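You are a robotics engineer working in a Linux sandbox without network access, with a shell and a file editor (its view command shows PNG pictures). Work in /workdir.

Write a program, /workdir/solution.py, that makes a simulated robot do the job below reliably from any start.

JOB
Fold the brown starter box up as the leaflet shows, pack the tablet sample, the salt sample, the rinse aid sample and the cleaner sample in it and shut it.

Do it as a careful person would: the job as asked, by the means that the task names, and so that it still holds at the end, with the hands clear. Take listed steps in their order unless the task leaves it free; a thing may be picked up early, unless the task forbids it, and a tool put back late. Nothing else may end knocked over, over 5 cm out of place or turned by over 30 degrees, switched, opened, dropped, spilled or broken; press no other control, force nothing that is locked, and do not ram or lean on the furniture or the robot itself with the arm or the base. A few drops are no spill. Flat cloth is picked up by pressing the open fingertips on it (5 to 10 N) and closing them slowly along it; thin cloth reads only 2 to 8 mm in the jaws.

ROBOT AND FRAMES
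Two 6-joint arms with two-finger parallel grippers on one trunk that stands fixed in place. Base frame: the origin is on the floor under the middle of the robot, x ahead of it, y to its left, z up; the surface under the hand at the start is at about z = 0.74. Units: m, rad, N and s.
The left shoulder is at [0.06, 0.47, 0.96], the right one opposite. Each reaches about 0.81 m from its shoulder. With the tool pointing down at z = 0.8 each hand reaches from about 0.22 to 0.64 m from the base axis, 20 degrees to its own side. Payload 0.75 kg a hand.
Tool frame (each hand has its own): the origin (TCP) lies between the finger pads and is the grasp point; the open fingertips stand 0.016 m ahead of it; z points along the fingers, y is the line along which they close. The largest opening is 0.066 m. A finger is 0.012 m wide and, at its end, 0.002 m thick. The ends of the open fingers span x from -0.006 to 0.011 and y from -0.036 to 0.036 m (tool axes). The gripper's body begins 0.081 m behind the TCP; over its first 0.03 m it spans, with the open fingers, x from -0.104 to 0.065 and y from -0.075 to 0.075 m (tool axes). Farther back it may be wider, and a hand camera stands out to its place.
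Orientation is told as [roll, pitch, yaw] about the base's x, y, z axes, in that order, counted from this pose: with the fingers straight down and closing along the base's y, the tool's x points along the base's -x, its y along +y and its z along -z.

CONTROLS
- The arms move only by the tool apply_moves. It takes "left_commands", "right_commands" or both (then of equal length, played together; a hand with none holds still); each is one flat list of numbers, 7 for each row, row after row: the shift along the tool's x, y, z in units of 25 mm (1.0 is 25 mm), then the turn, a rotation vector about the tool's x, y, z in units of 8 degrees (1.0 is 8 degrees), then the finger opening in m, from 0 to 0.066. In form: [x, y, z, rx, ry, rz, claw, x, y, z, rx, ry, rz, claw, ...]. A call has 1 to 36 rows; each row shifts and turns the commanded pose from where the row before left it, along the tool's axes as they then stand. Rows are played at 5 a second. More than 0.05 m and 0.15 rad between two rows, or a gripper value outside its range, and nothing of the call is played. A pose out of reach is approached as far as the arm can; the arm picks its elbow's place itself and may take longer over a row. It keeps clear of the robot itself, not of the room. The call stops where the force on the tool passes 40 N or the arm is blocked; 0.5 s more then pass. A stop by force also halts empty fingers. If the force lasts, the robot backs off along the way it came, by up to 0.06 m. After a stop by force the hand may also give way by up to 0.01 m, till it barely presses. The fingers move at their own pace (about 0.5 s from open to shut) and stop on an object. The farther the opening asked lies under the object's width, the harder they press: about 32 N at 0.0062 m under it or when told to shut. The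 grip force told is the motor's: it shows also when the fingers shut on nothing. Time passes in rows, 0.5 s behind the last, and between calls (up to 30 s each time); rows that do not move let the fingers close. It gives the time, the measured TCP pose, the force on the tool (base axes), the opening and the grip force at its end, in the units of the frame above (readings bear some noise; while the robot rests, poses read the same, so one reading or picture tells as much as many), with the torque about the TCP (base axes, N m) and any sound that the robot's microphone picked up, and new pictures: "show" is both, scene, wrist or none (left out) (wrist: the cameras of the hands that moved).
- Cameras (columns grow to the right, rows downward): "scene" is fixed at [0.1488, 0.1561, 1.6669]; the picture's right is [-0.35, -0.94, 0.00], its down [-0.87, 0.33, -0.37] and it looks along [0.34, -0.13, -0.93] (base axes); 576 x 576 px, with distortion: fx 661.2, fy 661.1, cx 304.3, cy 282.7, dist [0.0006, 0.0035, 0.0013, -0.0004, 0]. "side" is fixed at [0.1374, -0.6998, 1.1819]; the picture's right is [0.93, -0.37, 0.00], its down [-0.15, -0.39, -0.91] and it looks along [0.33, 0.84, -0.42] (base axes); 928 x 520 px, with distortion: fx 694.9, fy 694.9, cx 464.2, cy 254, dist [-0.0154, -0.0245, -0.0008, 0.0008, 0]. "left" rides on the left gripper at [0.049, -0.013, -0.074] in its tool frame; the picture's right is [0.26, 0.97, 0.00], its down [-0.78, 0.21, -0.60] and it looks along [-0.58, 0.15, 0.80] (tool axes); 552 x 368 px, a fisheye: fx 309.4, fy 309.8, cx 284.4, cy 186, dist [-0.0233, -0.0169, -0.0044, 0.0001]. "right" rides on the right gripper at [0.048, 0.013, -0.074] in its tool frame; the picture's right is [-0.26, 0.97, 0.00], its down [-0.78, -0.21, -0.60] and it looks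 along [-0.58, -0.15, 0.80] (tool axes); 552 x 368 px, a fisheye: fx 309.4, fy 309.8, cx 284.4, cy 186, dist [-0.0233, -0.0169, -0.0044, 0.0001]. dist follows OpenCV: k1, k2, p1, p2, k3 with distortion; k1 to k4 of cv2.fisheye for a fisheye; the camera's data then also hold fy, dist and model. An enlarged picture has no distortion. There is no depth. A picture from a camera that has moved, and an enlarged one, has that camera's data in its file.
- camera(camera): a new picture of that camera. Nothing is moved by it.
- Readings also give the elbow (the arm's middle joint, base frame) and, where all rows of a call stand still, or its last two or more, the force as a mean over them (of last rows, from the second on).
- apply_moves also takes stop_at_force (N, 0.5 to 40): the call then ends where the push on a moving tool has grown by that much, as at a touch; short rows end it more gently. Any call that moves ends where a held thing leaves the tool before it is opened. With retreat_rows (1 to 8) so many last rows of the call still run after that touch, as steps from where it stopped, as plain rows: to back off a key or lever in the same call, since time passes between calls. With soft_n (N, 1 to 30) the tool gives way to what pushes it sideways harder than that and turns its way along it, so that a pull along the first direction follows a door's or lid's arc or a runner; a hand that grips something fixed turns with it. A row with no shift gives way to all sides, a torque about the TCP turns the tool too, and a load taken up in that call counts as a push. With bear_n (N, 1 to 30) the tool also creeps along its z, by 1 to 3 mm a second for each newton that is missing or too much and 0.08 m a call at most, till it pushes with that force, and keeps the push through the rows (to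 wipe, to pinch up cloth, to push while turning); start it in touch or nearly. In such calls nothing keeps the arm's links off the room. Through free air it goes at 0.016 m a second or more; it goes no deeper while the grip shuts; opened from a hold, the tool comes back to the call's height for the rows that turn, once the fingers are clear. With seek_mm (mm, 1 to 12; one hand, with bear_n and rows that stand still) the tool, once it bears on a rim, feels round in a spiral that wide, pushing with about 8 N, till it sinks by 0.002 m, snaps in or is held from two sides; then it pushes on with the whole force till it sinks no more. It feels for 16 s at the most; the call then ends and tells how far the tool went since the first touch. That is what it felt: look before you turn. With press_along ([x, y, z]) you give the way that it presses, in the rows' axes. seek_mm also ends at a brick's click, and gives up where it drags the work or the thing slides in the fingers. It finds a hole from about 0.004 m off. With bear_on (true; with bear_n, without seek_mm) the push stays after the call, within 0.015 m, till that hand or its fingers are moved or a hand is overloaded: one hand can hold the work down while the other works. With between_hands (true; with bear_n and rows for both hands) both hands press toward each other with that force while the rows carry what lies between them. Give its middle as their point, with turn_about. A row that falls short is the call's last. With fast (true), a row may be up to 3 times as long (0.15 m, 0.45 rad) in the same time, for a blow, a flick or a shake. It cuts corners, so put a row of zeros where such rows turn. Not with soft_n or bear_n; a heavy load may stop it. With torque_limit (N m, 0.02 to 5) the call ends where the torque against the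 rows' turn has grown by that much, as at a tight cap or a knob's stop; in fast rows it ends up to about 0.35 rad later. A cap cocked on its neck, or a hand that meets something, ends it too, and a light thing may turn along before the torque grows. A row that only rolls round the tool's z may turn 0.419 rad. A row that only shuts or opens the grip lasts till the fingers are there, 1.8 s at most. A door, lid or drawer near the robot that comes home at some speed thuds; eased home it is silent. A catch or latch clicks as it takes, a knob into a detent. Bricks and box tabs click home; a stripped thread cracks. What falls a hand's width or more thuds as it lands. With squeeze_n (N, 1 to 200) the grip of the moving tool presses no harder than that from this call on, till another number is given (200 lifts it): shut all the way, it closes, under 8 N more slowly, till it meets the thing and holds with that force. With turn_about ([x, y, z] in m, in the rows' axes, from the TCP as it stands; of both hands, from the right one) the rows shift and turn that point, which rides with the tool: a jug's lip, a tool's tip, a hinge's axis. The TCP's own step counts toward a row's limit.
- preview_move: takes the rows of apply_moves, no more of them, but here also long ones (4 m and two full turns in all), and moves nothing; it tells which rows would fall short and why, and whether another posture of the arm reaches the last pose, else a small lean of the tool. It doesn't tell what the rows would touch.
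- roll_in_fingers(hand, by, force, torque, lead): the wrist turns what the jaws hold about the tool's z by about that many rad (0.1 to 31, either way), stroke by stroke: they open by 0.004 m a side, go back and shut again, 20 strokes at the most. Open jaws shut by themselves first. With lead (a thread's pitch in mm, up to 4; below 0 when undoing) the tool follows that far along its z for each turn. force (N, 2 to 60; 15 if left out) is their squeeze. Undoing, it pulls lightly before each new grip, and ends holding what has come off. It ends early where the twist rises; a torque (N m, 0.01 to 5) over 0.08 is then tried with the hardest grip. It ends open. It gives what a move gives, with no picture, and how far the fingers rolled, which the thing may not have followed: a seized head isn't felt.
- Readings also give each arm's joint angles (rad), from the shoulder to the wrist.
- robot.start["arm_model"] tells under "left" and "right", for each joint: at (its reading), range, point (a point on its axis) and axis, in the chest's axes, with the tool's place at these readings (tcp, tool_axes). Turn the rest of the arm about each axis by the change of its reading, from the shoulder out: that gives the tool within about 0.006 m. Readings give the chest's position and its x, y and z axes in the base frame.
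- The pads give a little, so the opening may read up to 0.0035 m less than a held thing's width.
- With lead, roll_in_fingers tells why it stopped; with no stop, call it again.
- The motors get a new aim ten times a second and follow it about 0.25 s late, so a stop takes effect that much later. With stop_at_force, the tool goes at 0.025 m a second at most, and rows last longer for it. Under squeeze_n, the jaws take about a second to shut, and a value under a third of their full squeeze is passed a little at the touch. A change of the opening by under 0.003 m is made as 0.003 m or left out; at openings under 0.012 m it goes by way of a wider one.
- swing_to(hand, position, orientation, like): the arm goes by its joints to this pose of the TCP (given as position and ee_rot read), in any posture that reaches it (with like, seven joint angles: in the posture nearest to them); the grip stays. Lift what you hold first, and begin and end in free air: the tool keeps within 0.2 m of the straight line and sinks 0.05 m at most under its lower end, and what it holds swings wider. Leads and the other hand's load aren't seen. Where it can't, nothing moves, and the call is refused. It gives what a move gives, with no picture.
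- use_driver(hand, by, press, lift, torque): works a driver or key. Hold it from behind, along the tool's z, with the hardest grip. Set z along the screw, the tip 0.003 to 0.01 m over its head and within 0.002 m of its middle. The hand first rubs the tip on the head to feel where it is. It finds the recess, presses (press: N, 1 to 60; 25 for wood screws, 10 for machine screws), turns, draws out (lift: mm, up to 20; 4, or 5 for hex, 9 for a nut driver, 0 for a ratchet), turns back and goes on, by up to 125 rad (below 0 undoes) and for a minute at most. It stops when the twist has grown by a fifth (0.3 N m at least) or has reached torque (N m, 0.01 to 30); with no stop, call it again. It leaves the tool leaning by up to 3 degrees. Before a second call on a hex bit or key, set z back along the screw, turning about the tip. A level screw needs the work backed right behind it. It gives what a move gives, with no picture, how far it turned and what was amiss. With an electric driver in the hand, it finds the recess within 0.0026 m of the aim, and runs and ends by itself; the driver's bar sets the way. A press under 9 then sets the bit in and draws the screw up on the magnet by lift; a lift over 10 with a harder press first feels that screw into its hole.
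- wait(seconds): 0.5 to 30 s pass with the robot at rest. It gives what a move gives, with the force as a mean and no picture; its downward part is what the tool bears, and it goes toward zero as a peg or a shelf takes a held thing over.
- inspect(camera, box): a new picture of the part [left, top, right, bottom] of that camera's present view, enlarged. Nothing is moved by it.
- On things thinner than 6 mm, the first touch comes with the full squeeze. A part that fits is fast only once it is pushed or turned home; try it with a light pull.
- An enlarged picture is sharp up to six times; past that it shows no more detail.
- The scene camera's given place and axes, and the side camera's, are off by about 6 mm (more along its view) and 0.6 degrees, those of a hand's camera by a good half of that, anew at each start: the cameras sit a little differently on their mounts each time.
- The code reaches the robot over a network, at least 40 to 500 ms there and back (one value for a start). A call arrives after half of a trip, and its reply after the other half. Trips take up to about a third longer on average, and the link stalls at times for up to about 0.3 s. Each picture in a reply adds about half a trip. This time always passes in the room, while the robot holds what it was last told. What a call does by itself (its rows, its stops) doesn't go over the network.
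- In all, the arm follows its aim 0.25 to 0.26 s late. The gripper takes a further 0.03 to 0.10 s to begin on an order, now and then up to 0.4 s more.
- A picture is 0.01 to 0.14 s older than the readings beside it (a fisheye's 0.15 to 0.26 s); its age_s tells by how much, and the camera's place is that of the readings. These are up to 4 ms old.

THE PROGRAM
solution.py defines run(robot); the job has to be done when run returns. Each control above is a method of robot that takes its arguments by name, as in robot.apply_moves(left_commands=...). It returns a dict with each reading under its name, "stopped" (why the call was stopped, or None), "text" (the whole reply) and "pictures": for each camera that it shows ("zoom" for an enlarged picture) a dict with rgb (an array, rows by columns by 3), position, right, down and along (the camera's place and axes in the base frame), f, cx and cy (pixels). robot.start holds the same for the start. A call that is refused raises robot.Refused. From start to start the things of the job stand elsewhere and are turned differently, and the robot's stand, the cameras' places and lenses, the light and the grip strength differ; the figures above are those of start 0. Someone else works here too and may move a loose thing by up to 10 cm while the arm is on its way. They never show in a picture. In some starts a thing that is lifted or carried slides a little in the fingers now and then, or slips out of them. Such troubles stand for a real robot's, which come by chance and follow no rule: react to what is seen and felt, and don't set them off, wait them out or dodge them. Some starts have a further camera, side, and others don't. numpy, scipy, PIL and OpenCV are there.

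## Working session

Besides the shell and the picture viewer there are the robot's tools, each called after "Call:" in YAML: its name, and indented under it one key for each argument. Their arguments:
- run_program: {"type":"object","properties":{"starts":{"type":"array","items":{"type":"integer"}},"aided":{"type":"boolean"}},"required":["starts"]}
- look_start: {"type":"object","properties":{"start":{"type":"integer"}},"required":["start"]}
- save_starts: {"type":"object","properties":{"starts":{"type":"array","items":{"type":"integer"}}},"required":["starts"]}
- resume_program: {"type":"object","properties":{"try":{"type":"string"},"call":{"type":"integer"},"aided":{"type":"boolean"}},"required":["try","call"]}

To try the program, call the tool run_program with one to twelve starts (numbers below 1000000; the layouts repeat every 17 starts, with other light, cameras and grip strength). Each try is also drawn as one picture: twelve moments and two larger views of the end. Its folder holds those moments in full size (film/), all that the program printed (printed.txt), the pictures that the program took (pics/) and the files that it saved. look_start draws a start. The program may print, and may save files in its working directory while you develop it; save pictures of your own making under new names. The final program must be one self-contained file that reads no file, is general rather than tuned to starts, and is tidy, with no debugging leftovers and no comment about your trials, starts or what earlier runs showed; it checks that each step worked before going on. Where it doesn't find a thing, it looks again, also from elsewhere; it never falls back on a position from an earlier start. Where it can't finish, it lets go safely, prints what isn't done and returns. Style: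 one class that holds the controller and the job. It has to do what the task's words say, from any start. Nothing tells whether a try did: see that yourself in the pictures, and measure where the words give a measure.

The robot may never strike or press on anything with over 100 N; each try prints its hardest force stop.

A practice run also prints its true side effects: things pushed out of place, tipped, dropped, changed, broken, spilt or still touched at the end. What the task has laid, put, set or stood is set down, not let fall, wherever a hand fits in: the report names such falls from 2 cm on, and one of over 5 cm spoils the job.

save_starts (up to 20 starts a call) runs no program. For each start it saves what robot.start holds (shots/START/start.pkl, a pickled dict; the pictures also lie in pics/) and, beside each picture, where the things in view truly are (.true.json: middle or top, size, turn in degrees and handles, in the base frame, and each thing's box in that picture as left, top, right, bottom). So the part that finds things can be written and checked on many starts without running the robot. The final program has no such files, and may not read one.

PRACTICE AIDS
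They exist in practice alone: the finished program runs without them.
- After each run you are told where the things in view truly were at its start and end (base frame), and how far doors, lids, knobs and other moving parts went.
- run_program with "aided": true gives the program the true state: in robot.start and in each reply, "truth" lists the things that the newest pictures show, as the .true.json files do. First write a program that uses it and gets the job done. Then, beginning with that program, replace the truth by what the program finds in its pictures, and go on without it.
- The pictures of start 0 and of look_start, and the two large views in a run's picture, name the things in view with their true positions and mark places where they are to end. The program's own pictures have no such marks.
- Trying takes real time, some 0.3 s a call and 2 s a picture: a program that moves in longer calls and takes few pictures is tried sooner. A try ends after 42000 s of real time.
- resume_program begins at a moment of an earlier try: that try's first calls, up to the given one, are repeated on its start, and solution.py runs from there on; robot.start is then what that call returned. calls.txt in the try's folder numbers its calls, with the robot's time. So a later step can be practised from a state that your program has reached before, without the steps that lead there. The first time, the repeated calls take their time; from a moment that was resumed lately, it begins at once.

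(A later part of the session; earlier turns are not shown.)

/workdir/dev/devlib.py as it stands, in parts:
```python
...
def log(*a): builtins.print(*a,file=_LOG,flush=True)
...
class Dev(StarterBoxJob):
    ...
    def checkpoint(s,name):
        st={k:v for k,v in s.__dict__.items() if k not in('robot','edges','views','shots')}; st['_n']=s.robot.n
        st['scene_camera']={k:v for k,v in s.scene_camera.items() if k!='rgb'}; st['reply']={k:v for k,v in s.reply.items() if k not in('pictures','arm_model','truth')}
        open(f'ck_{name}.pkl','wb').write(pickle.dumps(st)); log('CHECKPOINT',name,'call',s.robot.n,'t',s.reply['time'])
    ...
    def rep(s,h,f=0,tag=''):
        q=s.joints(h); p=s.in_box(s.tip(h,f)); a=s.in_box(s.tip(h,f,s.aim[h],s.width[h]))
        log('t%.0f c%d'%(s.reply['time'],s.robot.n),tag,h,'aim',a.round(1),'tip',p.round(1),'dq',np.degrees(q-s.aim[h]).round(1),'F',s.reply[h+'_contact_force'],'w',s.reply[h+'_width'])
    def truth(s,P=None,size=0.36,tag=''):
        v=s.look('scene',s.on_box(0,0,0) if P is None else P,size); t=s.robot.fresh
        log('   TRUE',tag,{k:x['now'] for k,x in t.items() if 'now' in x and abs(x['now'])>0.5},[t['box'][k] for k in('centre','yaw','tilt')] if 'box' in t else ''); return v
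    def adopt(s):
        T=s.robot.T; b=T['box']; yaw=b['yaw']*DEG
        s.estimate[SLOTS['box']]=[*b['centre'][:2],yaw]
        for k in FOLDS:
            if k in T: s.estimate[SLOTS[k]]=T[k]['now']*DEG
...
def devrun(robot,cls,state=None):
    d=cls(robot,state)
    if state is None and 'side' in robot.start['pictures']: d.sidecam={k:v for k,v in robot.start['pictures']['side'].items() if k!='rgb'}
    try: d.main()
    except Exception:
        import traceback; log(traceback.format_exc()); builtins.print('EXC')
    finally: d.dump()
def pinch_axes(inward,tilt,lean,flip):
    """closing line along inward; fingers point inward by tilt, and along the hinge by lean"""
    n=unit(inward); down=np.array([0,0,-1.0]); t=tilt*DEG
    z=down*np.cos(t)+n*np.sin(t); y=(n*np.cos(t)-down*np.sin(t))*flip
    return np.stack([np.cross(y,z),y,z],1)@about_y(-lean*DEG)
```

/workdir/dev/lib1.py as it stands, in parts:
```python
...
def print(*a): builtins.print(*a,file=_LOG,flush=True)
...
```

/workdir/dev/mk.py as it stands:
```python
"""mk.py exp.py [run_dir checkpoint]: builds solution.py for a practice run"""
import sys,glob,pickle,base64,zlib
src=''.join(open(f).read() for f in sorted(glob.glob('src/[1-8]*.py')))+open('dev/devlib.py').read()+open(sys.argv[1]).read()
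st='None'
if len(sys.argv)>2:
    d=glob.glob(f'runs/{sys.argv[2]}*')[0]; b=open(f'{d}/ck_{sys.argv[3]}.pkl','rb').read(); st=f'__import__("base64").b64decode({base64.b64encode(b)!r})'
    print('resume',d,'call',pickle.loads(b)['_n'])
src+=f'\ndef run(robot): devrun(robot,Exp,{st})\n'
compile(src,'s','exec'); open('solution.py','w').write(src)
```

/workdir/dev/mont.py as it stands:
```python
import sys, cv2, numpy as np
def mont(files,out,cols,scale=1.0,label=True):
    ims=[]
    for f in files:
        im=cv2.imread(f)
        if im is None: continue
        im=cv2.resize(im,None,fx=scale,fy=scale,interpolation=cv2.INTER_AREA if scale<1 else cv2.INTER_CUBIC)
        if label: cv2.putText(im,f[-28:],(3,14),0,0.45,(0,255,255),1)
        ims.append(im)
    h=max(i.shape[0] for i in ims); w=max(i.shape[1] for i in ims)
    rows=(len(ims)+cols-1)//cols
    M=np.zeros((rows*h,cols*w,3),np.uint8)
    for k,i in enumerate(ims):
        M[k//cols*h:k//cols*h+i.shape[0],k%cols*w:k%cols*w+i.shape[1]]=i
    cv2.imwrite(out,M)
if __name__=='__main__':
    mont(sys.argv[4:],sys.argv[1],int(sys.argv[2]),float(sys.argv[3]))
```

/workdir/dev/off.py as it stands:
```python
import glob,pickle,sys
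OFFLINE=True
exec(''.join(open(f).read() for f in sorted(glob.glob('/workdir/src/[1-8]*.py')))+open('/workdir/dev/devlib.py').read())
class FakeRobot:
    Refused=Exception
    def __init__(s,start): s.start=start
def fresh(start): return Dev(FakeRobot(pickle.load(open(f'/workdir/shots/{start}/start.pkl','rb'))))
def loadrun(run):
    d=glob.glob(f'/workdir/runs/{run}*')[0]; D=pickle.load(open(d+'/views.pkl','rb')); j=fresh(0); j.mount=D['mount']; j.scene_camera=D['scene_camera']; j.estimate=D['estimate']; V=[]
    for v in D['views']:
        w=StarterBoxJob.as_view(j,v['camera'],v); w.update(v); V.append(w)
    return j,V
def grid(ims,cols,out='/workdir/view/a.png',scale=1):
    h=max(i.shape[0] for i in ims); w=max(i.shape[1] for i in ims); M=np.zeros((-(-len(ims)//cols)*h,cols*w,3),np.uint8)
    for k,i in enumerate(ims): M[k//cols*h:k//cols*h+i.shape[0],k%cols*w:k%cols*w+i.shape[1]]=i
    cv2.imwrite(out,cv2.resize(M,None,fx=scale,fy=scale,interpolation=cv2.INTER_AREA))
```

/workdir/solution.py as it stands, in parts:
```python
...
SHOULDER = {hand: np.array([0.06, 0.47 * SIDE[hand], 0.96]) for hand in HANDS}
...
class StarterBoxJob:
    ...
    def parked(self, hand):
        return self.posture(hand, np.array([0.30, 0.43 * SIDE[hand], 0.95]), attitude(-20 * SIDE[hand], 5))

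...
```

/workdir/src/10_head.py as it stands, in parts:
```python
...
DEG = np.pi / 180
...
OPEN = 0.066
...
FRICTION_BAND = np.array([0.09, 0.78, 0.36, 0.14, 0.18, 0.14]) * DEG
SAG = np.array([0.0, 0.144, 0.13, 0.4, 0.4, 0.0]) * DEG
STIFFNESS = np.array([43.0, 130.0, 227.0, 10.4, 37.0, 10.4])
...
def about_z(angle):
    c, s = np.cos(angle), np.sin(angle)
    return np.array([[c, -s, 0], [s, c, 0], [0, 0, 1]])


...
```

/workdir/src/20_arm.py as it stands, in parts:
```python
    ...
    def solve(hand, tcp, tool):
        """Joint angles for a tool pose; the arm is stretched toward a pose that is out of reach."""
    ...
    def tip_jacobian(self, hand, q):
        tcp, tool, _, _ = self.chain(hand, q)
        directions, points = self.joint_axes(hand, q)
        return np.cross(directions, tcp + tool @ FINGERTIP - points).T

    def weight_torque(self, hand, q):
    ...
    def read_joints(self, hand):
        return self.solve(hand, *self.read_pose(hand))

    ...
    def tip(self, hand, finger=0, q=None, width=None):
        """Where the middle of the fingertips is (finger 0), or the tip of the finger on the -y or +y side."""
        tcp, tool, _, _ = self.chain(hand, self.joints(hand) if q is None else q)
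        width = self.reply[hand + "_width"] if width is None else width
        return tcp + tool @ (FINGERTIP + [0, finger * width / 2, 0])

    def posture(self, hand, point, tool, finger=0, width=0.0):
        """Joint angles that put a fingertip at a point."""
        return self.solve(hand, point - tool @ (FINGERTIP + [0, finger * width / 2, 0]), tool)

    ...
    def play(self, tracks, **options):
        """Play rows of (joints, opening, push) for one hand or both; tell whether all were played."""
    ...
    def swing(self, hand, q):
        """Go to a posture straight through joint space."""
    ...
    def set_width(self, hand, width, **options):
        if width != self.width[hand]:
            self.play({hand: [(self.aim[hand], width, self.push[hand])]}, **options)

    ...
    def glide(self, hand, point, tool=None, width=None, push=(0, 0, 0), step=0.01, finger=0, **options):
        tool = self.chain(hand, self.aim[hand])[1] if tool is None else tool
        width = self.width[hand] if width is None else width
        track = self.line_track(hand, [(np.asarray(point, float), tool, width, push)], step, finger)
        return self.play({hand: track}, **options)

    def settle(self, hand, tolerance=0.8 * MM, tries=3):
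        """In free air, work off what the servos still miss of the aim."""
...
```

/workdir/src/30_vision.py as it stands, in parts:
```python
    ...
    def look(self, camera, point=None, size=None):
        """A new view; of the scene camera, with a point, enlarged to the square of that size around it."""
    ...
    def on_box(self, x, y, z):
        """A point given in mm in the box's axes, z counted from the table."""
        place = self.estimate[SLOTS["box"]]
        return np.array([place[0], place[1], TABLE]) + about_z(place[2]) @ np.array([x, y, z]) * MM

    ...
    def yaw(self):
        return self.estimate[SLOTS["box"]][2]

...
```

```bash
cd /workdir; d=$(ls -d runs/* | tail -1); echo $d; cat $d/log.txt | cut -c1-300; python3 dev/mont.py view/a.png 4 0.7 $(ls $d/pics/*_left.png | tail -7)
```

```text
runs/014_start3
t99 c73  right aim [ 20. -25.   5.] tip [ 21.1 -26.7   5.4] dq [ 0.3  0.  -0.3 -1.8  0.2  1.9] F [-6.8, -10.6, 22.3] w 0.066
t100 c74  left aim [-138.  -53.    2.] tip [-140.2  -53.6    3.5] dq [ 0.1  0.  -0.5  1.   0.2  1. ] F [16.5, -9.5, -3.4] w 0.066
t101 c75  left aim [-137.  -53.    2.] tip [-138.5  -54.3    3.8] dq [ 0.1 -0.1 -0.4  1.2  0.4  1. ] F [9.8, -3.1, -1.4] w 0.066
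t102 c76  left aim [-137.  -53.    2.] tip [-137.9  -55.     3.8] dq [ 0.2 -0.2 -0.2  1.4  0.4  1.1] F [26.6, -9.8, -3.7] w 0.066
t103 c77  left aim [-137.  -53.    2.] tip [-137.   -56.8    3.7] dq [ 0.3 -0.3 -0.1  1.6  0.9  1.4] F [16.4, -2.8, -1.5] w 0.066
t103 c78  left aim [-137.  -53.    2.] tip [-136.8  -57.2    3.7] dq [ 0.4 -0.4 -0.   1.7  1.   1.4] F [24.9, -3.9, -2.2] w 0.066
t103 c78  right aim [ 20. -25.   5.] tip [ 21.3 -28.2   5.8] dq [ 0.4  0.1 -0.5 -1.7  0.1  1.8] F [-13.6, -7.4, 20.8] w 0.066
   TRUE  {} [[0.395, -0.021, 0.741], 180.0, 0]
t104 c80 th3 left aim [-137.   -53.     5.7] tip [-135.1  -59.     3.6] dq [ 0.5  0.  -0.1  1.6  1.5  0.9] F [27.1, -4.5, -6.8] w 0.066
t106 c81 th10 left aim [-136.6  -53.    10.4] tip [-134.   -59.6    4.5] dq [ 0.6  0.4 -0.2  1.5  1.5  0.9] F [30.5, -8.0, -8.7] w 0.066
   TRUE  {'side-': 1.2} [[0.393, -0.02, 0.741], -180.0, 0]
t107 c84 th15 left aim [-135.9  -53.    13.7] tip [-131.3  -60.9    5.2] dq [ 0.6  0.7 -0.4  2.1  2.2  0.7] F [28.8, -7.0, -7.8] w 0.066
t108 c85 th20 left aim [-134.8  -53.    17. ] tip [-130.8  -62.2    7.6] dq [ 0.7  0.7 -0.2  2.   2.   0.8] F [32.9, -6.6, -7.1] w 0.066
   TRUE  {'side-': 5.3} [[0.391, -0.02, 0.741], -179.0, 0]
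t109 c88 th25 left aim [-133.4  -53.    20.1] tip [-129.5  -63.5    7.7] dq [ 0.7  0.9 -0.4  3.2  1.9  0.4] F [30.1, -5.9, -7.5] w 0.066
t110 c89 th30 left aim [-131.7  -53.    23.1] tip [-127.2  -66.1    7.4] dq [0.8 0.9 0.1 3.3 1.6 0.4] F [29.7, -4.0, -7.5] w 0.066
   TRUE  {'side-': 5.0} [[0.389, -0.018, 0.741], -178.0, 0]
t112 c92 th37 left aim [-128.8  -53.    27. ] tip [-125.4  -68.4    7.9] dq [0.9 1.1 0.2 3.6 1.2 0.8] F [29.7, -5.5, -7.0] w 0.066
t113 c93 th45 left aim [-124.9  -53.    30.9] tip [-123.5  -70.5    8.7] dq [ 1.1  1.5 -0.4  4.4  1.3  0.4] F [28.8, -6.2, -6.6] w 0.066
   TRUE  {'side-': 6.3} [[0.386, -0.016, 0.741], -176.0, 0]
t115 c96 th60 left aim [-115.8  -53.    37.6] tip [-119.   -76.1   10.5] dq [ 1.5  1.9 -0.3  5.   0.6  0.4] F [27.2, -6.5, -7.8] w 0.066
   TRUE  {'side-': 8.5} [[0.384, -0.014, 0.741], -175.0, 0]
t117 c99 th75 left aim [-105.1  -53.    42.1] tip [-113.4  -82.5   13.8] dq [ 2.1  1.7  0.3  5.1 -0.3  0.5] F [24.2, -5.1, -7.5] w 0.066
t118 c100 th90 left aim [-93.5 -53.   43.6] tip [-109.6  -86.2   16.7] dq [ 2.9  1.9 -0.2  5.  -0.5  0.5] F [23.8, -6.4, -8.4] w 0.066
   TRUE  {'side-': 15.5} [[0.379, -0.01, 0.741], -172.0, 0]
t120 c103 th105 left aim [-81.8 -53.   42.1] tip [-72.5 -65.2  10.1] dq [-0.1  2.3  0.1  4.8 -0.1 -0.5] F [13.8, -8.2, -9.0] w 0.066
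t122 c104 th120 left aim [-70.8 -53.   37.6] tip [-72.1 -70.6   9.7] dq [ 0.9  2.   0.2  3.7 -0.9  0. ] F [12.7, -8.0, -7.8] w 0.066
   TRUE  {'side-': 0.7} [[0.379, -0.009, 0.741], -172.0, 0]
   TRUE  {'side-': 0.7} [[0.379, -0.009, 0.741], -172.0, 0]
   TRUE  {'side-': 0.7} [[0.379, -0.009, 0.741], -172.0, 0]
```

```bash
cd /workdir; cat >> src/20_arm.py <<'E'
    def felt(self, hand):
        """The force that the fingertip exerts, from how far the soft joints give way."""
        q = self.read_joints(hand)
        give = self.solve(hand, *self.sent[hand]) - q + SAG * self.weight_torque(hand, q)
        weights = 1 / (FRICTION_BAND + 0.05 * DEG)
        slope = self.tip_jacobian(hand, q).T / STIFFNESS[:, None]
        return np.linalg.lstsq(slope * weights[:, None], give * weights, rcond=None)[0]

E
cat > /tmp/t.py <<'E'
exec(open('/workdir/dev/off.py').read())
import re
j,V=loadrun('012_start3'); s=j
n=about_z(s.yaw())@[1,0,0]; up=np.array([0,0,1.])
R=pinch_axes(n,7,48,-1)
if R[1,2]>0: R=pinch_axes(n,7,48,1)
f=-1 if R[:,1]@n>0 else 1
for run in ('011','012','014'):
  for l in open(f'/workdir/runs/{run}_start3/log.txt'):
    m=re.search(r'th(\d+) left aim \[(.*?)\] tip \[(.*?)\] dq \[(.*?)\]',l)
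    if not m:
        if 'TRUE' in l: print(l[:40].strip())
        continue
    th=int(m[1]); a,tip,dq=[np.array(m[k].split(),float) for k in (2,3,4)]; t=th*DEG
    if th>60: continue
    ff={'011':0*n,'012':n*np.interp(th,[20,60],[5,1])+[0,0,np.interp(th,[0,10,60],[0,1.5,0])],'014':(n*np.cos(t)-up*np.sin(t))*np.interp(th,[30,90],[10,7])+(n*np.sin(t)+up*np.cos(t))*min(th/10,2)}[run]
    q=s.posture('left',s.on_box(*a),R,f,OPEN); J=s.tip_jacobian('left',q).T/STIFFNESS[:,None]; w=1/(FRICTION_BAND+.05*DEG)
    give=J@ff-dq*DEG; F=np.linalg.lstsq(J*w[:,None],give*w,rcond=None)[0]
    print(run,th,tip,'F box',F@about_z(s.yaw()),'res',np.degrees(give-J@F).round(1))
print(np.linalg.inv(s.tip_jacobian('left',q)@J)/1000)
E
python3 /tmp/t.py
```

```text
TRUE  {} [[0.396, -0.022, 0.741], 179
011 5 [-138.4  -55.7    4.4] F box [ 0.36  0.83 -0.26] res [-0.  -0.4  0.4 -0.  -0.   0. ]
011 10 [-137.4  -57.3    6.6] F box [ 1.56 -0.2   0.36] res [-0.  -0.  -0.5  0.  -0.  -0.6]
TRUE  {'side-': 4.0} [[0.395, -0.021,
011 15 [-137.4  -57.5    8.1] F box [ 1.91 -0.56  0.47] res [-0.  -0.2 -0.5  0.  -0.1 -0.8]
011 20 [-130.1  -50.5   11.6] F box [ 1.69 -1.87  1.63] res [-0.   0.  -0.5  0.  -0.  -0.5]
TRUE  {} [[0.395, -0.021, 0.741], 180
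011 30 [-129.3  -50.5   17.1] F box [ 0.86 -0.87  0.97] res [-0.  -0.4  0.3  0.  -0.  -0.1]
011 45 [-123.   -51.1   26.1] F box [-0.02  0.19  0.26] res [-0.  -0.3  0.3 -0.  -0.   0.1]
TRUE  {} [[0.395, -0.021, 0.741], 180
011 60 [-114.8  -51.1   32.8] F box [-0.04  0.22  0.24] res [-0.  -0.3  0.2 -0.  -0.   0.2]
TRUE  {} [[0.395, -0.021, 0.741], 180
TRUE  {} [[0.396, -0.02, 0.741], 180.
TRUE  {} [[0.396, -0.02, 0.741], 180.
TRUE  {} [[0.396, -0.02, 0.741], 180.
TRUE  {} [[0.396, -0.022, 0.741], 179
012 3 [-135.6  -54.7    3.6] F box [ 2.02  3.61 -2.26] res [-0.  -0.4  0.1  0.  -0.   0.1]
012 6 [-135.6  -54.7    4. ] F box [ 2.44  3.36 -1.93] res [-0.  -0.7  0.1  0.  -0.  -0.2]
TRUE  {'side-': 0.7} [[0.393, -0.021,
012 10 [-135.5  -54.6    8.7] F box [ 2.68  3.12 -1.5 ] res [-0.  -0.5 -0.2  0.  -0.   0.1]
TRUE  {'side-': 6.3} [[0.393, -0.021,
012 15 [-135.5  -54.7   10.3] F box [ 2.55  3.42 -2.22] res [-0.  -0.9  0.   0.  -0.  -0.1]
012 20 [-134.7  -54.9   13.6] F box [ 2.57  3.41 -2.36] res [-0.  -1.   0.1  0.  -0.  -0.1]
TRUE  {'side-': 12.5} [[0.393, -0.021
012 30 [-107.3  -31.3   18.6] F box [-0.    0.08 -0.12] res [-0.  -0.5  0.3  0.  -0.  -0.1]
012 45 [-107.6  -36.3   26.8] F box [-0.16 -0.24  0.36] res [-0.  -0.3  0.4 -0.  -0.   0.1]
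TRUE  {} [[0.393, -0.02, 0.741], 179.
012 60 [-108.   -44.8   32.9] F box [-0.85  0.85 -0.99] res [-0.  -0.7  0.4  0.  -0.  -0.2]
TRUE  {} [[0.393, -0.02, 0.741], 179.
TRUE  {} [[0.393, -0.02, 0.741], 179.
TRUE  {} [[0.393, -0.02, 0.741], 179.
TRUE  {} [[0.393, -0.02, 0.741], 179.
TRUE  {} [[0.395, -0.021, 0.741], 180
014 3 [-135.1  -59.     3.6] F box [ 5.97  4.8  -3.12] res [ 0.  -0.2  0.3 -0.  -0.1 -1. ]
014 10 [-134.   -59.6    4.5] F box [ 6.08  4.88 -3.82] res [-0.  -0.7  0.4  0.  -0.1 -1. ]
TRUE  {'side-': 1.2} [[0.393, -0.02,
014 15 [-131.3  -60.9    5.2] F box [ 4.15  6.81 -5.46] res [-0.  -1.1  0.7  0.  -0.1 -0.8]
014 20 [-130.8  -62.2    7.6] F box [ 4.75  6.42 -5.52] res [-0.  -1.1  0.5  0.  -0.1 -0.9]
TRUE  {'side-': 5.3} [[0.391, -0.02,
014 25 [-129.5  -63.5    7.7] F box [ 4.53  6.5  -4.71] res [-0.  -0.8  0.8 -0.  -0.1 -0.5]
014 30 [-127.2  -66.1    7.4] F box [ 5.04  5.94 -4.74] res [-0.  -0.7  0.3  0.  -0.1 -0.5]
TRUE  {'side-': 5.0} [[0.389, -0.018,
014 37 [-125.4  -68.4    7.9] F box [ 5.35  5.09 -4.25] res [-0.  -0.6  0.2  0.  -0.1 -0.9]
014 45 [-123.5  -70.5    8.7] F box [ 3.98  5.91 -4.83] res [-0.  -0.9  0.9 -0.  -0.1 -0.5]
TRUE  {'side-': 6.3} [[0.386, -0.016,
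014 60 [-119.   -76.1   10.5] F box [ 3.72  4.97 -3.9 ] res [-0.  -0.9  0.9 -0.  -0.1 -0.4]
TRUE  {'side-': 8.5} [[0.384, -0.014,
TRUE  {'side-': 15.5} [[0.379, -0.01,
TRUE  {'side-': 0.7} [[0.379, -0.009,
TRUE  {'side-': 0.7} [[0.379, -0.009,
TRUE  {'side-': 0.7} [[0.379, -0.009,
[[ 0.48 -0.44 -0.31]
 [-0.44  0.62  0.37]
 [-0.31  0.37  0.46]]
```

```bash
cd /workdir; cat > exp/e6.py <<'E'
class Exp(Dev):
    def crack(s,h,H,n,L,thmax,lean=0,N=8.0,P=12.0,looks=()):
        up=np.array([0,0,1.0]); d=0.066-L-0.005
        best=None
        for flip in (1,-1):
            q=s.posture(h,H,pinch_axes(n,0,0,flip))
            if best is None or abs(q[5])<best[0]: best=(abs(q[5]),flip)
        flip=best[1]; f=flip   # inner finger
        ax=lambda phi: pinch_axes(n,-phi,lean,flip)
        I=H+n*d+up*(0.0015+0.0048*abs(np.sin(lean*DEG)))
        Q=lambda p,phi,w: s.posture(h,p,ax(phi),f,w)
        s.set_width(h,OPEN); s.swing(h,Q(I+up*.05,-4,OPEN)); s.glide(h,I+up*.008,ax(-4),finger=f); s.settle(h); s.rep(h,f,'above'); s.rep(h,-f,'outer')
        w0=L+d
        s.play({h:[(Q(I+up*z,-4,OPEN),OPEN,-up*p) for z,p in((.004,0),(.002,1),(.0015,2))]+[(Q(I+up*.0015,-4,w0),w0,-up*2)]*2}); s.rep(h,f,'down'); s.rep(h,-f,'outer')
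        s.play({h:[(Q(I,phi,w0),w0,-up*p) for phi,p in((-3,4),(-2.6,8),(-2.6,P))]}); s.rep(h,f,'press'); s.rep(h,-f,'outer')
        s.play({h:[(Q(I,-2.6,w0),0.0,-up*P)]*3},squeeze_n=N); s.rep(h,f,'squeeze'); s.rep(h,-f,'outer'); log('grip',s.reply[h+'_grip_force'])
        th=0
        for stop in list(looks)+[thmax]:
            rows=[]
            while th<stop:
                th+=2.5; t=th*DEG; e=np.array([d+L*np.cos(t)+.0015*np.sin(t),L*np.sin(t)-.0015*np.cos(t)-.0015])
                rows.append((Q(I,np.degrees(np.arctan2(e[1],e[0])),np.linalg.norm(e)),0.0,-up*P))
            s.play({h:rows}); s.rep(h,f,'th%d'%th); s.rep(h,-f,'outer'); log('   grip',s.reply[h+'_grip_force'],'want w',np.linalg.norm(e)); s.look(h); s.truth(H,0.25)
        s.play({h:[(s.aim[h],OPEN,-up*3)]*2}); s.look(h); s.truth(H,0.25)
        s.glide(h,s.tip(h)+up*.05); s.truth(H,0.25)
    def main(s):
        n=about_z(s.yaw())@[-1,0,0]
        s.crack('right',s.on_box(91.5,20,1.5),n,0.045,45,looks=(10,20,30))
        s.robot.wait(seconds=10); s.truth(s.on_box(91.5,20,1.5),0.25)
E
python3 dev/mk.py exp/e6.py 011 cal
```

```text
resume runs/011_start3 call 60
```

Call:
resume_program:
  try: "011_start3"
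  call: 60
  aided: true

```text
start 3: the program ran to its end; ended at 113 s after 25 calls; force stops 1, the hardest at 49 N; side effects: none; picture: runs/015_start3/film.png
truly, at the start (base frame, m): brown starter box middle [0.395, -0.025, 0.741], turned 179.0 degrees; tablet sample middle [0.606, -0.083, 0.749], turned 175.0 degrees; brown starter box inside top [0.395, -0.026, 0.743], turned 179.0 degrees; salt sample middle [0.604, 0.042, 0.749], turned -166.0 degrees; rinse aid sample middle [0.677, -0.167, 0.749], turned -104.0 degrees; cleaner sample middle [0.595, -0.258, 0.749], turned 136.0 degrees; brown starter box front wall middle [0.396, 0.07, 0.741], turned to -0.0 degrees (shut 90.0, open 0.0); brown starter box wall top middle [0.396, 0.096, 0.741], turned to -0.0 degrees (shut 90.0, open 0.0); brown starter box right front ear middle [0.282, 0.074, 0.741], turned to -0.0 degrees (shut 90.0, open 0.0); brown starter box lid middle [0.392, -0.208, 0.741], turned to -0.0 degrees (shut 90.0, open 0.0); brown starter box inner wall middle [0.397, 0.121, 0.741], turned to 0.0 degrees (shut 90.0, open 0.0); brown starter box right side middle [0.28, -0.023, 0.741], turned to 0.0 degrees (shut 90.0, open 0.0); brown starter box lid flap middle [0.391, -0.292, 0.741], turned to 0.0 degrees (shut 90.0, open 0.0); brown starter box right lid wing middle [0.288, -0.209, 0.741], turned to 0.0 degrees (shut 90.0, open 0.0); brown starter box back wall middle [0.393, -0.119, 0.741], turned to -0.0 degrees (shut 90.0, open 0.0); brass hose adapter middle [0.358, 0.212, 0.759], turned -90.0 degrees
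truly, at the end (base frame, m): brown starter box middle [0.397, -0.023, 0.742], turned 179.0 degrees; tablet sample middle [0.606, -0.083, 0.749], turned 175.0 degrees; brown starter box inside top [0.397, -0.024, 0.743], turned 179.0 degrees; salt sample middle [0.604, 0.042, 0.749], turned -166.0 degrees; rinse aid sample middle [0.677, -0.167, 0.749], turned -104.0 degrees; cleaner sample middle [0.595, -0.258, 0.749], turned 136.0 degrees; brown starter box right side middle [0.284, -0.021, 0.747], turned to 13.8 degrees (shut 90.0, open 0.0); brown starter box right back ear middle [0.283, -0.115, 0.747], turned to 0.0 degrees (shut 90.0, open 0.0); brown starter box right front ear middle [0.285, 0.075, 0.747], turned to -0.0 degrees (shut 90.0, open 0.0); brown starter box back wall middle [0.396, -0.117, 0.742], turned to 0.0 degrees (shut 90.0, open 0.0); brown starter box front wall middle [0.398, 0.071, 0.742], turned to 0.4 degrees (shut 90.0, open 0.0); brown starter box right lid wing middle [0.291, -0.208, 0.742], turned to 0.0 degrees (shut 90.0, open 0.0); brown starter box wall top middle [0.398, 0.097, 0.742], turned to -0.0 degrees (shut 90.0, open 0.0); brown starter box inner wall middle [0.399, 0.123, 0.742], turned to -0.0 degrees (shut 90.0, open 0.0); brown starter box lid middle [0.395, -0.206, 0.742], turned to -0.0 degrees (shut 90.0, open 0.0); brown starter box left side middle [0.511, -0.024, 0.742], turned to 0.0 degrees (shut 90.0, open 0.0)
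truly, parts that move: brown starter box front wall turns from 90 (shut) to 0 (open) degrees: -0 at the start, -0 to 0.4 on the way, 0.4 at the end; brown starter box wall top turns from 90 (shut) to 0 (open) degrees: -0 at the start, -0 to -0 on the way, -0 at the end; brown starter box right front ear turns from 90 (shut) to 0 (open) degrees: -0 at the start, -0 to -0 on the way, -0 at the end; brown starter box lid turns from 90 (shut) to 0 (open) degrees: -0 at the start, -0.1 to -0 on the way, -0 at the end; brown starter box inner wall turns from 90 (shut) to 0 (open) degrees: 0 at the start, 0 to 0 on the way, -0 at the end; brown starter box right side turns from 90 (shut) to 0 (open) degrees: 0 at the start, 0 to 38.2 on the way, 13.8 at the end; brown starter box lid flap turns from 90 (shut) to 0 (open) degrees: 0 at the start, 0 to 0 on the way, 0 at the end; brown starter box right lid wing turns from 90 (shut) to 0 (open) degrees: 0 at the start, 0 to 0 on the way, 0 at the end
```

```bash
cd /workdir; d=$(ls -d runs/* | tail -1); echo $d; cat $d/log.txt | cut -c1-300; python3 dev/mont.py view/a.png 3 0.8 $(ls $d/pics/*_right.png | tail -5)
```

```text
runs/015_start3
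t84 c63 above right aim [75.5 20.  11. ] tip [74.8 20.2 11.1] dq [-0.1 -0.   0.  -0.1 -0.1  0. ] F [2.4, 2.1, 3.7] w 0.066
t84 c63 outer right aim [141.3  20.    6.4] tip [140.6  20.2   6.4] dq [-0.1 -0.   0.  -0.1 -0.1  0. ] F [2.4, 2.1, 3.7] w 0.066
t85 c64 down right aim [75.5 20.   4.5] tip [79.  20.1  3.6] dq [ 0.3  0.1 -0.   0.3  0.4 -0.4] F [-6.1, -8.9, 9.3] w 0.0612
t85 c64 outer right aim [136.4  20.    0.2] tip [140.1  20.5  -0.2] dq [ 0.3  0.1 -0.   0.3  0.4 -0.4] F [-6.1, -8.9, 9.3] w 0.0612
t86 c65 press right aim [75.5 20.   3. ] tip [78.5 19.4  2.2] dq [ 0.3  0.2 -0.3  0.   0.6  0.3] F [-8.2, -14.8, 29.5] w 0.0605
t86 c65 outer right aim [136.4  20.    0.2] tip [139.   19.4  -0.3] dq [ 0.3  0.2 -0.3  0.   0.6  0.3] F [-8.2, -14.8, 29.5] w 0.0605
t92 c66 squeeze right aim [106.   20.    1.6] tip [78.6 19.1  2.2] dq [ 0.1  0.3 -0.5  0.1  0.6  0.1] F [-5.8, -10.9, 28.8] w 0.0568
t92 c66 outer right aim [106.   20.    1.6] tip [135.3  19.1  -0.1] dq [ 0.1  0.3 -0.5  0.1  0.6  0.1] F [-5.8, -10.9, 28.8] w 0.0568
grip 6.5
t94 c67 th10 right aim [105.8  20.    5.4] tip [78.6 19.2  2.4] dq [ 0.6  0.2 -0.1 -1.2 -0.1  1.3] F [-9.9, -13.3, 27.0] w 0.0568
t94 c67 outer right aim [105.8  20.    5.4] tip [135.3  19.2   6.1] dq [ 0.6  0.2 -0.1 -1.2 -0.1  1.3] F [-9.9, -13.3, 27.0] w 0.0568
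   grip 5.9 want w 0.06076962570041971
   TRUE  {'side+': 7.9} [[0.395, -0.024, 0.741], 179.0, 0]
t96 c70 th20 right aim [104.9  20.    9.2] tip [78.5 19.3  2.7] dq [ 0.8  0.1 -0.  -1.5 -0.3  1.4] F [-12.4, -13.1, 27.9] w 0.0559
t96 c70 outer right aim [104.9  20.    9.2] tip [133.4  19.3  13.1] dq [ 0.8  0.1 -0.  -1.5 -0.3  1.4] F [-12.4, -13.1, 27.9] w 0.0559
   grip 8.6 want w 0.060109319063319226
   TRUE  {'side+': 16.8} [[0.395, -0.024, 0.741], 179.0, 0]
t98 c73 th30 right aim [103.4  20.   12.9] tip [78.5 19.3  2.5] dq [ 1.2  0.2 -0.3 -2.4 -0.1  1.8] F [-14.1, -12.5, 29.5] w 0.0552
t98 c73 outer right aim [103.4  20.   12.9] tip [131.1  19.4  19.2] dq [ 1.2  0.2 -0.3 -2.4 -0.1  1.8] F [-14.1, -12.5, 29.5] w 0.0552
   grip 5.9 want w 0.05910138488873693
   TRUE  {'side+': 25.5} [[0.395, -0.024, 0.741], 179.0, 0]
t100 c76 th45 right aim [99.9 20.  17.6] tip [78.3 19.2  3. ] dq [ 1.8 -0.4 -0.  -3.6 -0.7  1.9] F [-15.2, -12.6, 30.9] w 0.0536
t100 c76 outer right aim [99.9 20.  17.6] tip [125.9  19.5  27.8] dq [ 1.8 -0.4 -0.  -3.6 -0.7  1.9] F [-15.2, -12.6, 30.9] w 0.0536
   grip 6.3 want w 0.05696838996725059
   TRUE  {'side+': 38.2} [[0.395, -0.024, 0.741], 179.0, 0]
   STOP call 79 stopped in row 2 (right hand): the force on the tool passed its limit at 49 N (the readings are from after the stop); the commanded pose is now the me
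   TRUE  {'side+': 13.8} [[0.396, -0.023, 0.742], 179.0, 0]
   TRUE  {'side+': 13.8} [[0.397, -0.023, 0.742], 179.0, 0]
   TRUE  {'side+': 13.8} [[0.397, -0.023, 0.742], 179.0, 0]
```

```bash
cd /workdir; cat > exp/lib_r.py <<'E'
UP=np.array([0,0,1.0])
class Base(Dev):
    def ratchet(s,h,H,n,L,target,lean=0,N=7.0,P=8.0,swingphi=36,look=True):
        d=0.066-L-0.005; best=None
        for flip in (1,-1):
            q=s.posture(h,H,pinch_axes(n,-15,0,flip))
            if best is None or abs(q[5])<best[0]: best=(abs(q[5]),flip)
        flip=best[1]; f=flip
        if pinch_axes(n,0,lean,flip)[:,2]@(H-SHOULDER[h])<pinch_axes(n,0,-lean,flip)[:,2]@(H-SHOULDER[h]): lean=-lean
        ax=lambda phi: pinch_axes(n,-phi,lean,flip)
        I=H+n*d+UP*(0.0015+0.0048*abs(np.sin(lean*DEG)))
        Q=lambda p,phi,w: s.posture(h,p,ax(phi),f,w)
        log('ratchet',np.degrees(Q(I,-3,OPEN)).round(0),np.degrees(Q(I,40,.02)).round(0))
        W=lambda: s.reply[h+'_width']
        s.set_width(h,OPEN); s.swing(h,Q(I+UP*.06,-4,OPEN)); s.glide(h,I+UP*.008,ax(-4),finger=f); s.settle(h)
        w=L+d-0.002
        s.play({h:[(Q(I+UP*z,-4,OPEN),OPEN,-UP*p) for z,p in((.004,0),(.002,1),(.0015,1.5))]+[(Q(I+UP*.0015,-4,w+k),w,-UP*1.5) for k in(.002,0)]
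               +[(Q(I,phi,w),w,-UP*p) for phi,p in((-3,3),(-2.6,6),(-2.6,P))]},squeeze_n=N); s.rep(h,f,'press'); s.rep(h,-f,'outer')
        phi=-2.6; last=target-84
        def go(p,w,cmd,rows):
            nonlocal phi
            w0=W(); s.play({h:[(Q(I,phi+(p-phi)*a,w0+(w-w0)*a),cmd,-UP*P) for a in np.linspace(0,1,rows+1)[1:]]}); phi=p
            s.rep(h,f,'phi%d cmd%.0f g%.0f'%(p,cmd*1e3,s.reply[h+'_grip_force']))
        for stroke in range(4):
            w=W(); go(phi,w-.002,w-.008,2)
            while s.reply[h+'_grip_force']<N*.5 and W()>d+.012: go(phi,W()-.004,W()-.008,2)
            top=max(swingphi,last)
            for p in np.linspace(phi,top,4)[1:]: go(p,W()-.003,max(W()-.012,d+.003),5)
            if look: s.truth(H,0.25)
            t=target*DEG; c=np.array([d+L*np.cos(t)+.0015*np.sin(t),L*np.sin(t)-.0015*np.cos(t)-.0015]); u=np.array([np.cos(top*DEG),np.sin(top*DEG)])
            wf=c@u-.105*(c@[-u[1],u[0]])-.0005; log('wf',wf)
            while W()<w-.010 and W()>wf+.002:
                w=W()+.007; go(phi,max(W()-.005,wf),max(W()-.008,wf),2)
            if W()<=wf+.002: break
            w=min(W()+.016,OPEN); go(phi-10,w,w,4); go(0,OPEN,OPEN,7)
            if look: s.truth(H,0.25)
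        s.look(h); s.truth(H,0.25)
        go(phi-12,W()+.008,W()+.008,4); go(5,.04,.04,6)
        s.glide(h,I+UP*.004,finger=f,step=0.002); s.glide(h,I+UP*.06,finger=f); s.truth(H,0.25)
E
cat > exp/e7.py <<'E'
class Exp(Base):
    def main(s):
        X=about_z(s.yaw())@[1,0,0]
        s.ratchet('right',s.on_box(91.5,35,1.5),-X,0.045,115,lean=10)
        s.swing('right',s.parked('right')); s.truth(); s.adopt()
        s.ratchet('left',s.on_box(-91.5,-45,1.5),X,0.045,115,lean=22)
        s.swing('left',s.parked('left')); s.truth(); s.checkpoint('sides')
E
cat > dev/mk.py <<'E'
"""mk.py exp.py [run_dir checkpoint]: builds solution.py for a practice run"""
import sys,glob,pickle,base64,zlib
src=''.join(open(f).read() for f in sorted(glob.glob('src/[1-8]*.py')))+open('dev/devlib.py').read()+''.join(open(f).read() for f in sorted(glob.glob('exp/lib_*.py')))+open(sys.argv[1]).read()
st='None'
if len(sys.argv)>2:
    d=glob.glob(f'runs/{sys.argv[2]}*')[0]; b=open(f'{d}/ck_{sys.argv[3]}.pkl','rb').read(); st=f'__import__("base64").b64decode({base64.b64encode(b)!r})'
    print('resume',d,'call',pickle.loads(b)['_n'])
src+=f'\ndef run(robot): devrun(robot,Exp,{st})\n'
compile(src,'s','exec'); open('solution.py','w').write(src)
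E
cat > dev/last.sh <<'E'
#!/bin/bash
cd /workdir; d=$(ls -d runs/* | tail -1); echo $d; cut -c1-${1:-220} $d/log.txt
E
chmod +x dev/last.sh; python3 dev/mk.py exp/e7.py 011 cal
```

```text
resume runs/011_start3 call 60
```

Call:
resume_program:
  try: "011_start3"
  call: 60
  aided: true

```text
start 3: the program ran to its end; ended at 158 s after 61 calls; force stops 0; side effects: none; picture: runs/016_start3/film.png
truly, at the start (base frame, m): brown starter box middle [0.395, -0.025, 0.741], turned 179.0 degrees; tablet sample middle [0.606, -0.083, 0.749], turned 175.0 degrees; brown starter box inside top [0.395, -0.026, 0.743], turned 179.0 degrees; salt sample middle [0.604, 0.042, 0.749], turned -166.0 degrees; rinse aid sample middle [0.677, -0.167, 0.749], turned -104.0 degrees; cleaner sample middle [0.595, -0.258, 0.749], turned 136.0 degrees; brown starter box front wall middle [0.396, 0.07, 0.741], turned to -0.0 degrees (shut 90.0, open 0.0); brown starter box wall top middle [0.396, 0.096, 0.741], turned to -0.0 degrees (shut 90.0, open 0.0); brown starter box right front ear middle [0.282, 0.074, 0.741], turned to -0.0 degrees (shut 90.0, open 0.0); brown starter box lid middle [0.392, -0.208, 0.741], turned to -0.0 degrees (shut 90.0, open 0.0); brown starter box inner wall middle [0.397, 0.121, 0.741], turned to 0.0 degrees (shut 90.0, open 0.0); brown starter box right side middle [0.28, -0.023, 0.741], turned to 0.0 degrees (shut 90.0, open 0.0); brown starter box lid flap middle [0.391, -0.292, 0.741], turned to 0.0 degrees (shut 90.0, open 0.0); brown starter box right lid wing middle [0.288, -0.209, 0.741], turned to 0.0 degrees (shut 90.0, open 0.0); brown starter box back wall middle [0.393, -0.119, 0.741], turned to -0.0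 degrees (shut 90.0, open 0.0); brass hose adapter middle [0.358, 0.212, 0.759], turned -90.0 degrees
truly, at the end (base frame, m): brown starter box middle [0.397, -0.024, 0.742], turned -180.0 degrees; tablet sample middle [0.606, -0.083, 0.749], turned 175.0 degrees; brown starter box inside top [0.397, -0.026, 0.743], turned -180.0 degrees; salt sample middle [0.604, 0.042, 0.749], turned -166.0 degrees; rinse aid sample middle [0.677, -0.167, 0.749], turned -104.0 degrees; cleaner sample middle [0.595, -0.258, 0.749], turned 136.0 degrees; green flow restrictor middle [0.353, 0.33, 0.746], turned -90.0 degrees; inlet valve body middle [0.452, 0.44, 0.765], turned -90.0 degrees; yellow strainer middle [0.348, 0.275, 0.75], turned -90.0 degrees; brown starter box lid flap middle [0.399, -0.292, 0.741], turned to 0.0 degrees (shut 90.0, open 0.0); orange coil middle [0.446, 0.311, 0.755], turned -95.0 degrees; bamboo tray middle [0.423, -0.563, 0.751], turned -90.0 degrees; brass hose adapter middle [0.358, 0.212, 0.759], turned -90.0 degrees; brown starter box right lid wing middle [0.294, -0.211, 0.742], turned to 0.0 degrees (shut 90.0, open 0.0); blue coil middle [0.446, 0.229, 0.755], turned -83.0 degrees; brown starter box lid middle [0.398, -0.208, 0.742], turned to -0.0 degrees (shut 90.0, open 0.0)
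truly, parts that move: brown starter box front wall turns from 90 (shut) to 0 (open) degrees: -0 at the start, -0 to 0.2 on the way, 0.2 at the end; brown starter box wall top turns from 90 (shut) to 0 (open) degrees: -0 at the start, -0 to -0 on the way, 0 at the end; brown starter box right front ear turns from 90 (shut) to 0 (open) degrees: -0 at the start, -0 to -0 on the way, 0 at the end; brown starter box lid turns from 90 (shut) to 0 (open) degrees: -0 at the start, -0.1 to -0 on the way, -0 at the end; brown starter box inner wall turns from 90 (shut) to 0 (open) degrees: 0 at the start, 0 to 0 on the way, -0 at the end; brown starter box right side turns from 90 (shut) to 0 (open) degrees: 0 at the start, 0 to 104.4 on the way, 51.7 at the end; brown starter box lid flap turns from 90 (shut) to 0 (open) degrees: 0 at the start, 0 to 0 on the way, 0 at the end; brown starter box right lid wing turns from 90 (shut) to 0 (open) degrees: 0 at the start, 0 to 0 on the way, 0 at the end
```

```bash
cd /workdir; dev/last.sh | sed -e 's/aim \[[^]]*\] //' -e 's/dq \[[^]]*\] //'
```

```text
runs/016_start3
ratchet [ 60.  36. 100.   4.  35. -33.] [ 44.  58.  64.  35.  84. -54.]
t88 c66 press right tip [78.9 33.   3.1] F [-6.7, -8.4, 22.2] w 0.0603
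t88 c66 outer right tip [139.2  33.6   0.5] F [-6.7, -8.4, 22.2] w 0.0603
t88 c67 phi-2 cmd52 g4 right tip [80.4 32.7  3. ] F [-6.1, -8.4, 21.5] w 0.0584
t91 c68 phi10 cmd46 g12 right tip [80.8 32.6  3.2] F [-9.4, -9.8, 21.4] w 0.0552
t93 c69 phi23 cmd43 g4 right tip [80.2 32.6  3.5] F [-12.6, -8.0, 23.5] w 0.0541
t94 c70 phi36 cmd42 g6 right tip [79.9 32.6  3.7] F [-11.1, -5.8, 23.5] w 0.0522
   TRUE  {'side+': 44.9} [[0.394, -0.024, 0.741], 180.0, 0]
wf 0.018128202974123472
t96 c72 phi26 cmd66 g0 right tip [78.7 31.8  3.4] F [5.5, 10.8, 9.8] w 0.0649
t98 c73 phi0 cmd66 g0 right tip [79.1 32.   3.3] F [3.2, 9.2, 5.3] w 0.066
   TRUE  {'side+': 17.6} [[0.395, -0.023, 0.741], 180.0, 0]
t99 c75 phi0 cmd58 g0 right tip [80.2 33.5  3. ] F [-5.2, -6.1, 16.5] w 0.0598
t100 c76 phi0 cmd52 g9 right tip [80.3 33.5  3.4] F [-7.6, -7.6, 19.0] w 0.0541
t102 c77 phi12 cmd42 g7 right tip [80.3 33.3  3.3] F [-9.7, -9.1, 21.0] w 0.0515
t104 c78 phi24 cmd39 g7 right tip [80.1 33.1  3.4] F [-10.5, -8.3, 22.4] w 0.0497
t106 c79 phi36 cmd38 g5 right tip [80.1 33.3  3.7] F [-10.6, -8.1, 23.6] w 0.0471
   TRUE  {'side+': 61.5} [[0.394, -0.024, 0.741], 180.0, 0]
wf 0.018128202974123472
t108 c81 phi36 cmd39 g4 right tip [80.1 33.3  3.7] F [-13.5, -10.2, 26.0] w 0.0469
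t109 c82 phi26 cmd63 g0 right tip [78.1 32.5  3.5] F [4.6, 11.2, 7.7] w 0.0621
t111 c83 phi0 cmd66 g0 right tip [78.3 32.7  3.1] F [5.0, 9.5, 4.5] w 0.066
   TRUE  {'side+': 30.1} [[0.397, -0.023, 0.741], 180.0, 0]
t112 c85 phi0 cmd58 g0 right tip [79.5 33.3  2.9] F [-5.4, -6.9, 16.6] w 0.0598
t113 c86 phi0 cmd52 g0 right tip [80.  33.4  3. ] F [-7.2, -9.0, 20.1] w 0.0538
t115 c87 phi0 cmd46 g4 right tip [80.4 33.4  3. ] F [-2.7, -2.5, 20.2] w 0.0462
t116 c88 phi12 cmd34 g4 right tip [80.3 33.5  3.4] F [-6.7, -6.2, 18.4] w 0.0361
t118 c89 phi24 cmd24 g0 right tip [80.6 33.7  3.4] F [-6.4, -4.4, 17.7] w 0.0246
t119 c90 phi36 cmd19 g0 right tip [80.8 34.   3.6] F [-12.2, -6.9, 24.1] w 0.02
   TRUE  {'side+': 104.4} [[0.394, -0.024, 0.741], 180.0, 0]
wf 0.018128202974123472
   TRUE  {'side+': 104.4} [[0.394, -0.024, 0.741], 180.0, 0]
t121 c94 phi24 cmd28 g0 right tip [80.1 33.7  3.5] F [4.1, 9.9, 9.2] w 0.0274
t123 c95 phi5 cmd40 g0 right tip [76.3 33.3  3.4] F [7.3, 11.1, 4.2] w 0.0403
   TRUE  {'side+': 51.9} [[0.398, -0.025, 0.742], 180.0, 0]
   TRUE  {} [[0.398, -0.025, 0.742], 180.0, 0]
ratchet [-39.  67.  38. -21.  65.  58.] [-52.  47.  88.  84.  13. -32.]
t137 c106 press left tip [-78.  -48.8   3.4] F [4.6, -3.6, 10.4] w 0.0598
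t137 c106 outer left tip [-137.7  -48.2    1.5] F [4.6, -3.6, 10.4] w 0.0598
t143 c107 phi-2 cmd52 g7 left tip [-78.2 -49.    3.4] F [8.1, -7.7, 9.2] w 0.0591
t145 c108 phi10 cmd47 g0 left tip [-79.2 -49.7   3.6] F [7.3, -6.8, 10.5] w 0.0471
t146 c109 phi23 cmd35 g0 left tip [-80.3 -49.6   4. ] F [9.3, -8.0, 8.2] w 0.0359
t148 c110 phi36 cmd24 g0 left tip [-81.3 -49.7   4.1] F [3.5, -4.8, 6.9] w 0.0248
   TRUE  {'side+': 51.8} [[0.399, -0.025, 0.742], -180.0, 0]
wf 0.018128202974123472
t149 c112 phi36 cmd18 g0 left tip [-82.  -50.1   4.3] F [3.5, -3.0, 9.3] w 0.017
   TRUE  {'side+': 51.8} [[0.4, -0.025, 0.742], -180.0, 0]
t150 c115 phi24 cmd25 g0 left tip [-80.9 -50.6   4. ] F [-7.3, 8.1, 19.4] w 0.0239
t152 c116 phi5 cmd40 g1 left tip [-79.7 -50.9   3.6] F [-10.7, 10.1, 20.9] w 0.04
   TRUE  {'side+': 51.7} [[0.397, -0.024, 0.742], -180.0, 0]
   TRUE  {} [[0.397, -0.024, 0.742], -180.0, 0]
CHECKPOINT sides call 121 t 157.6
```

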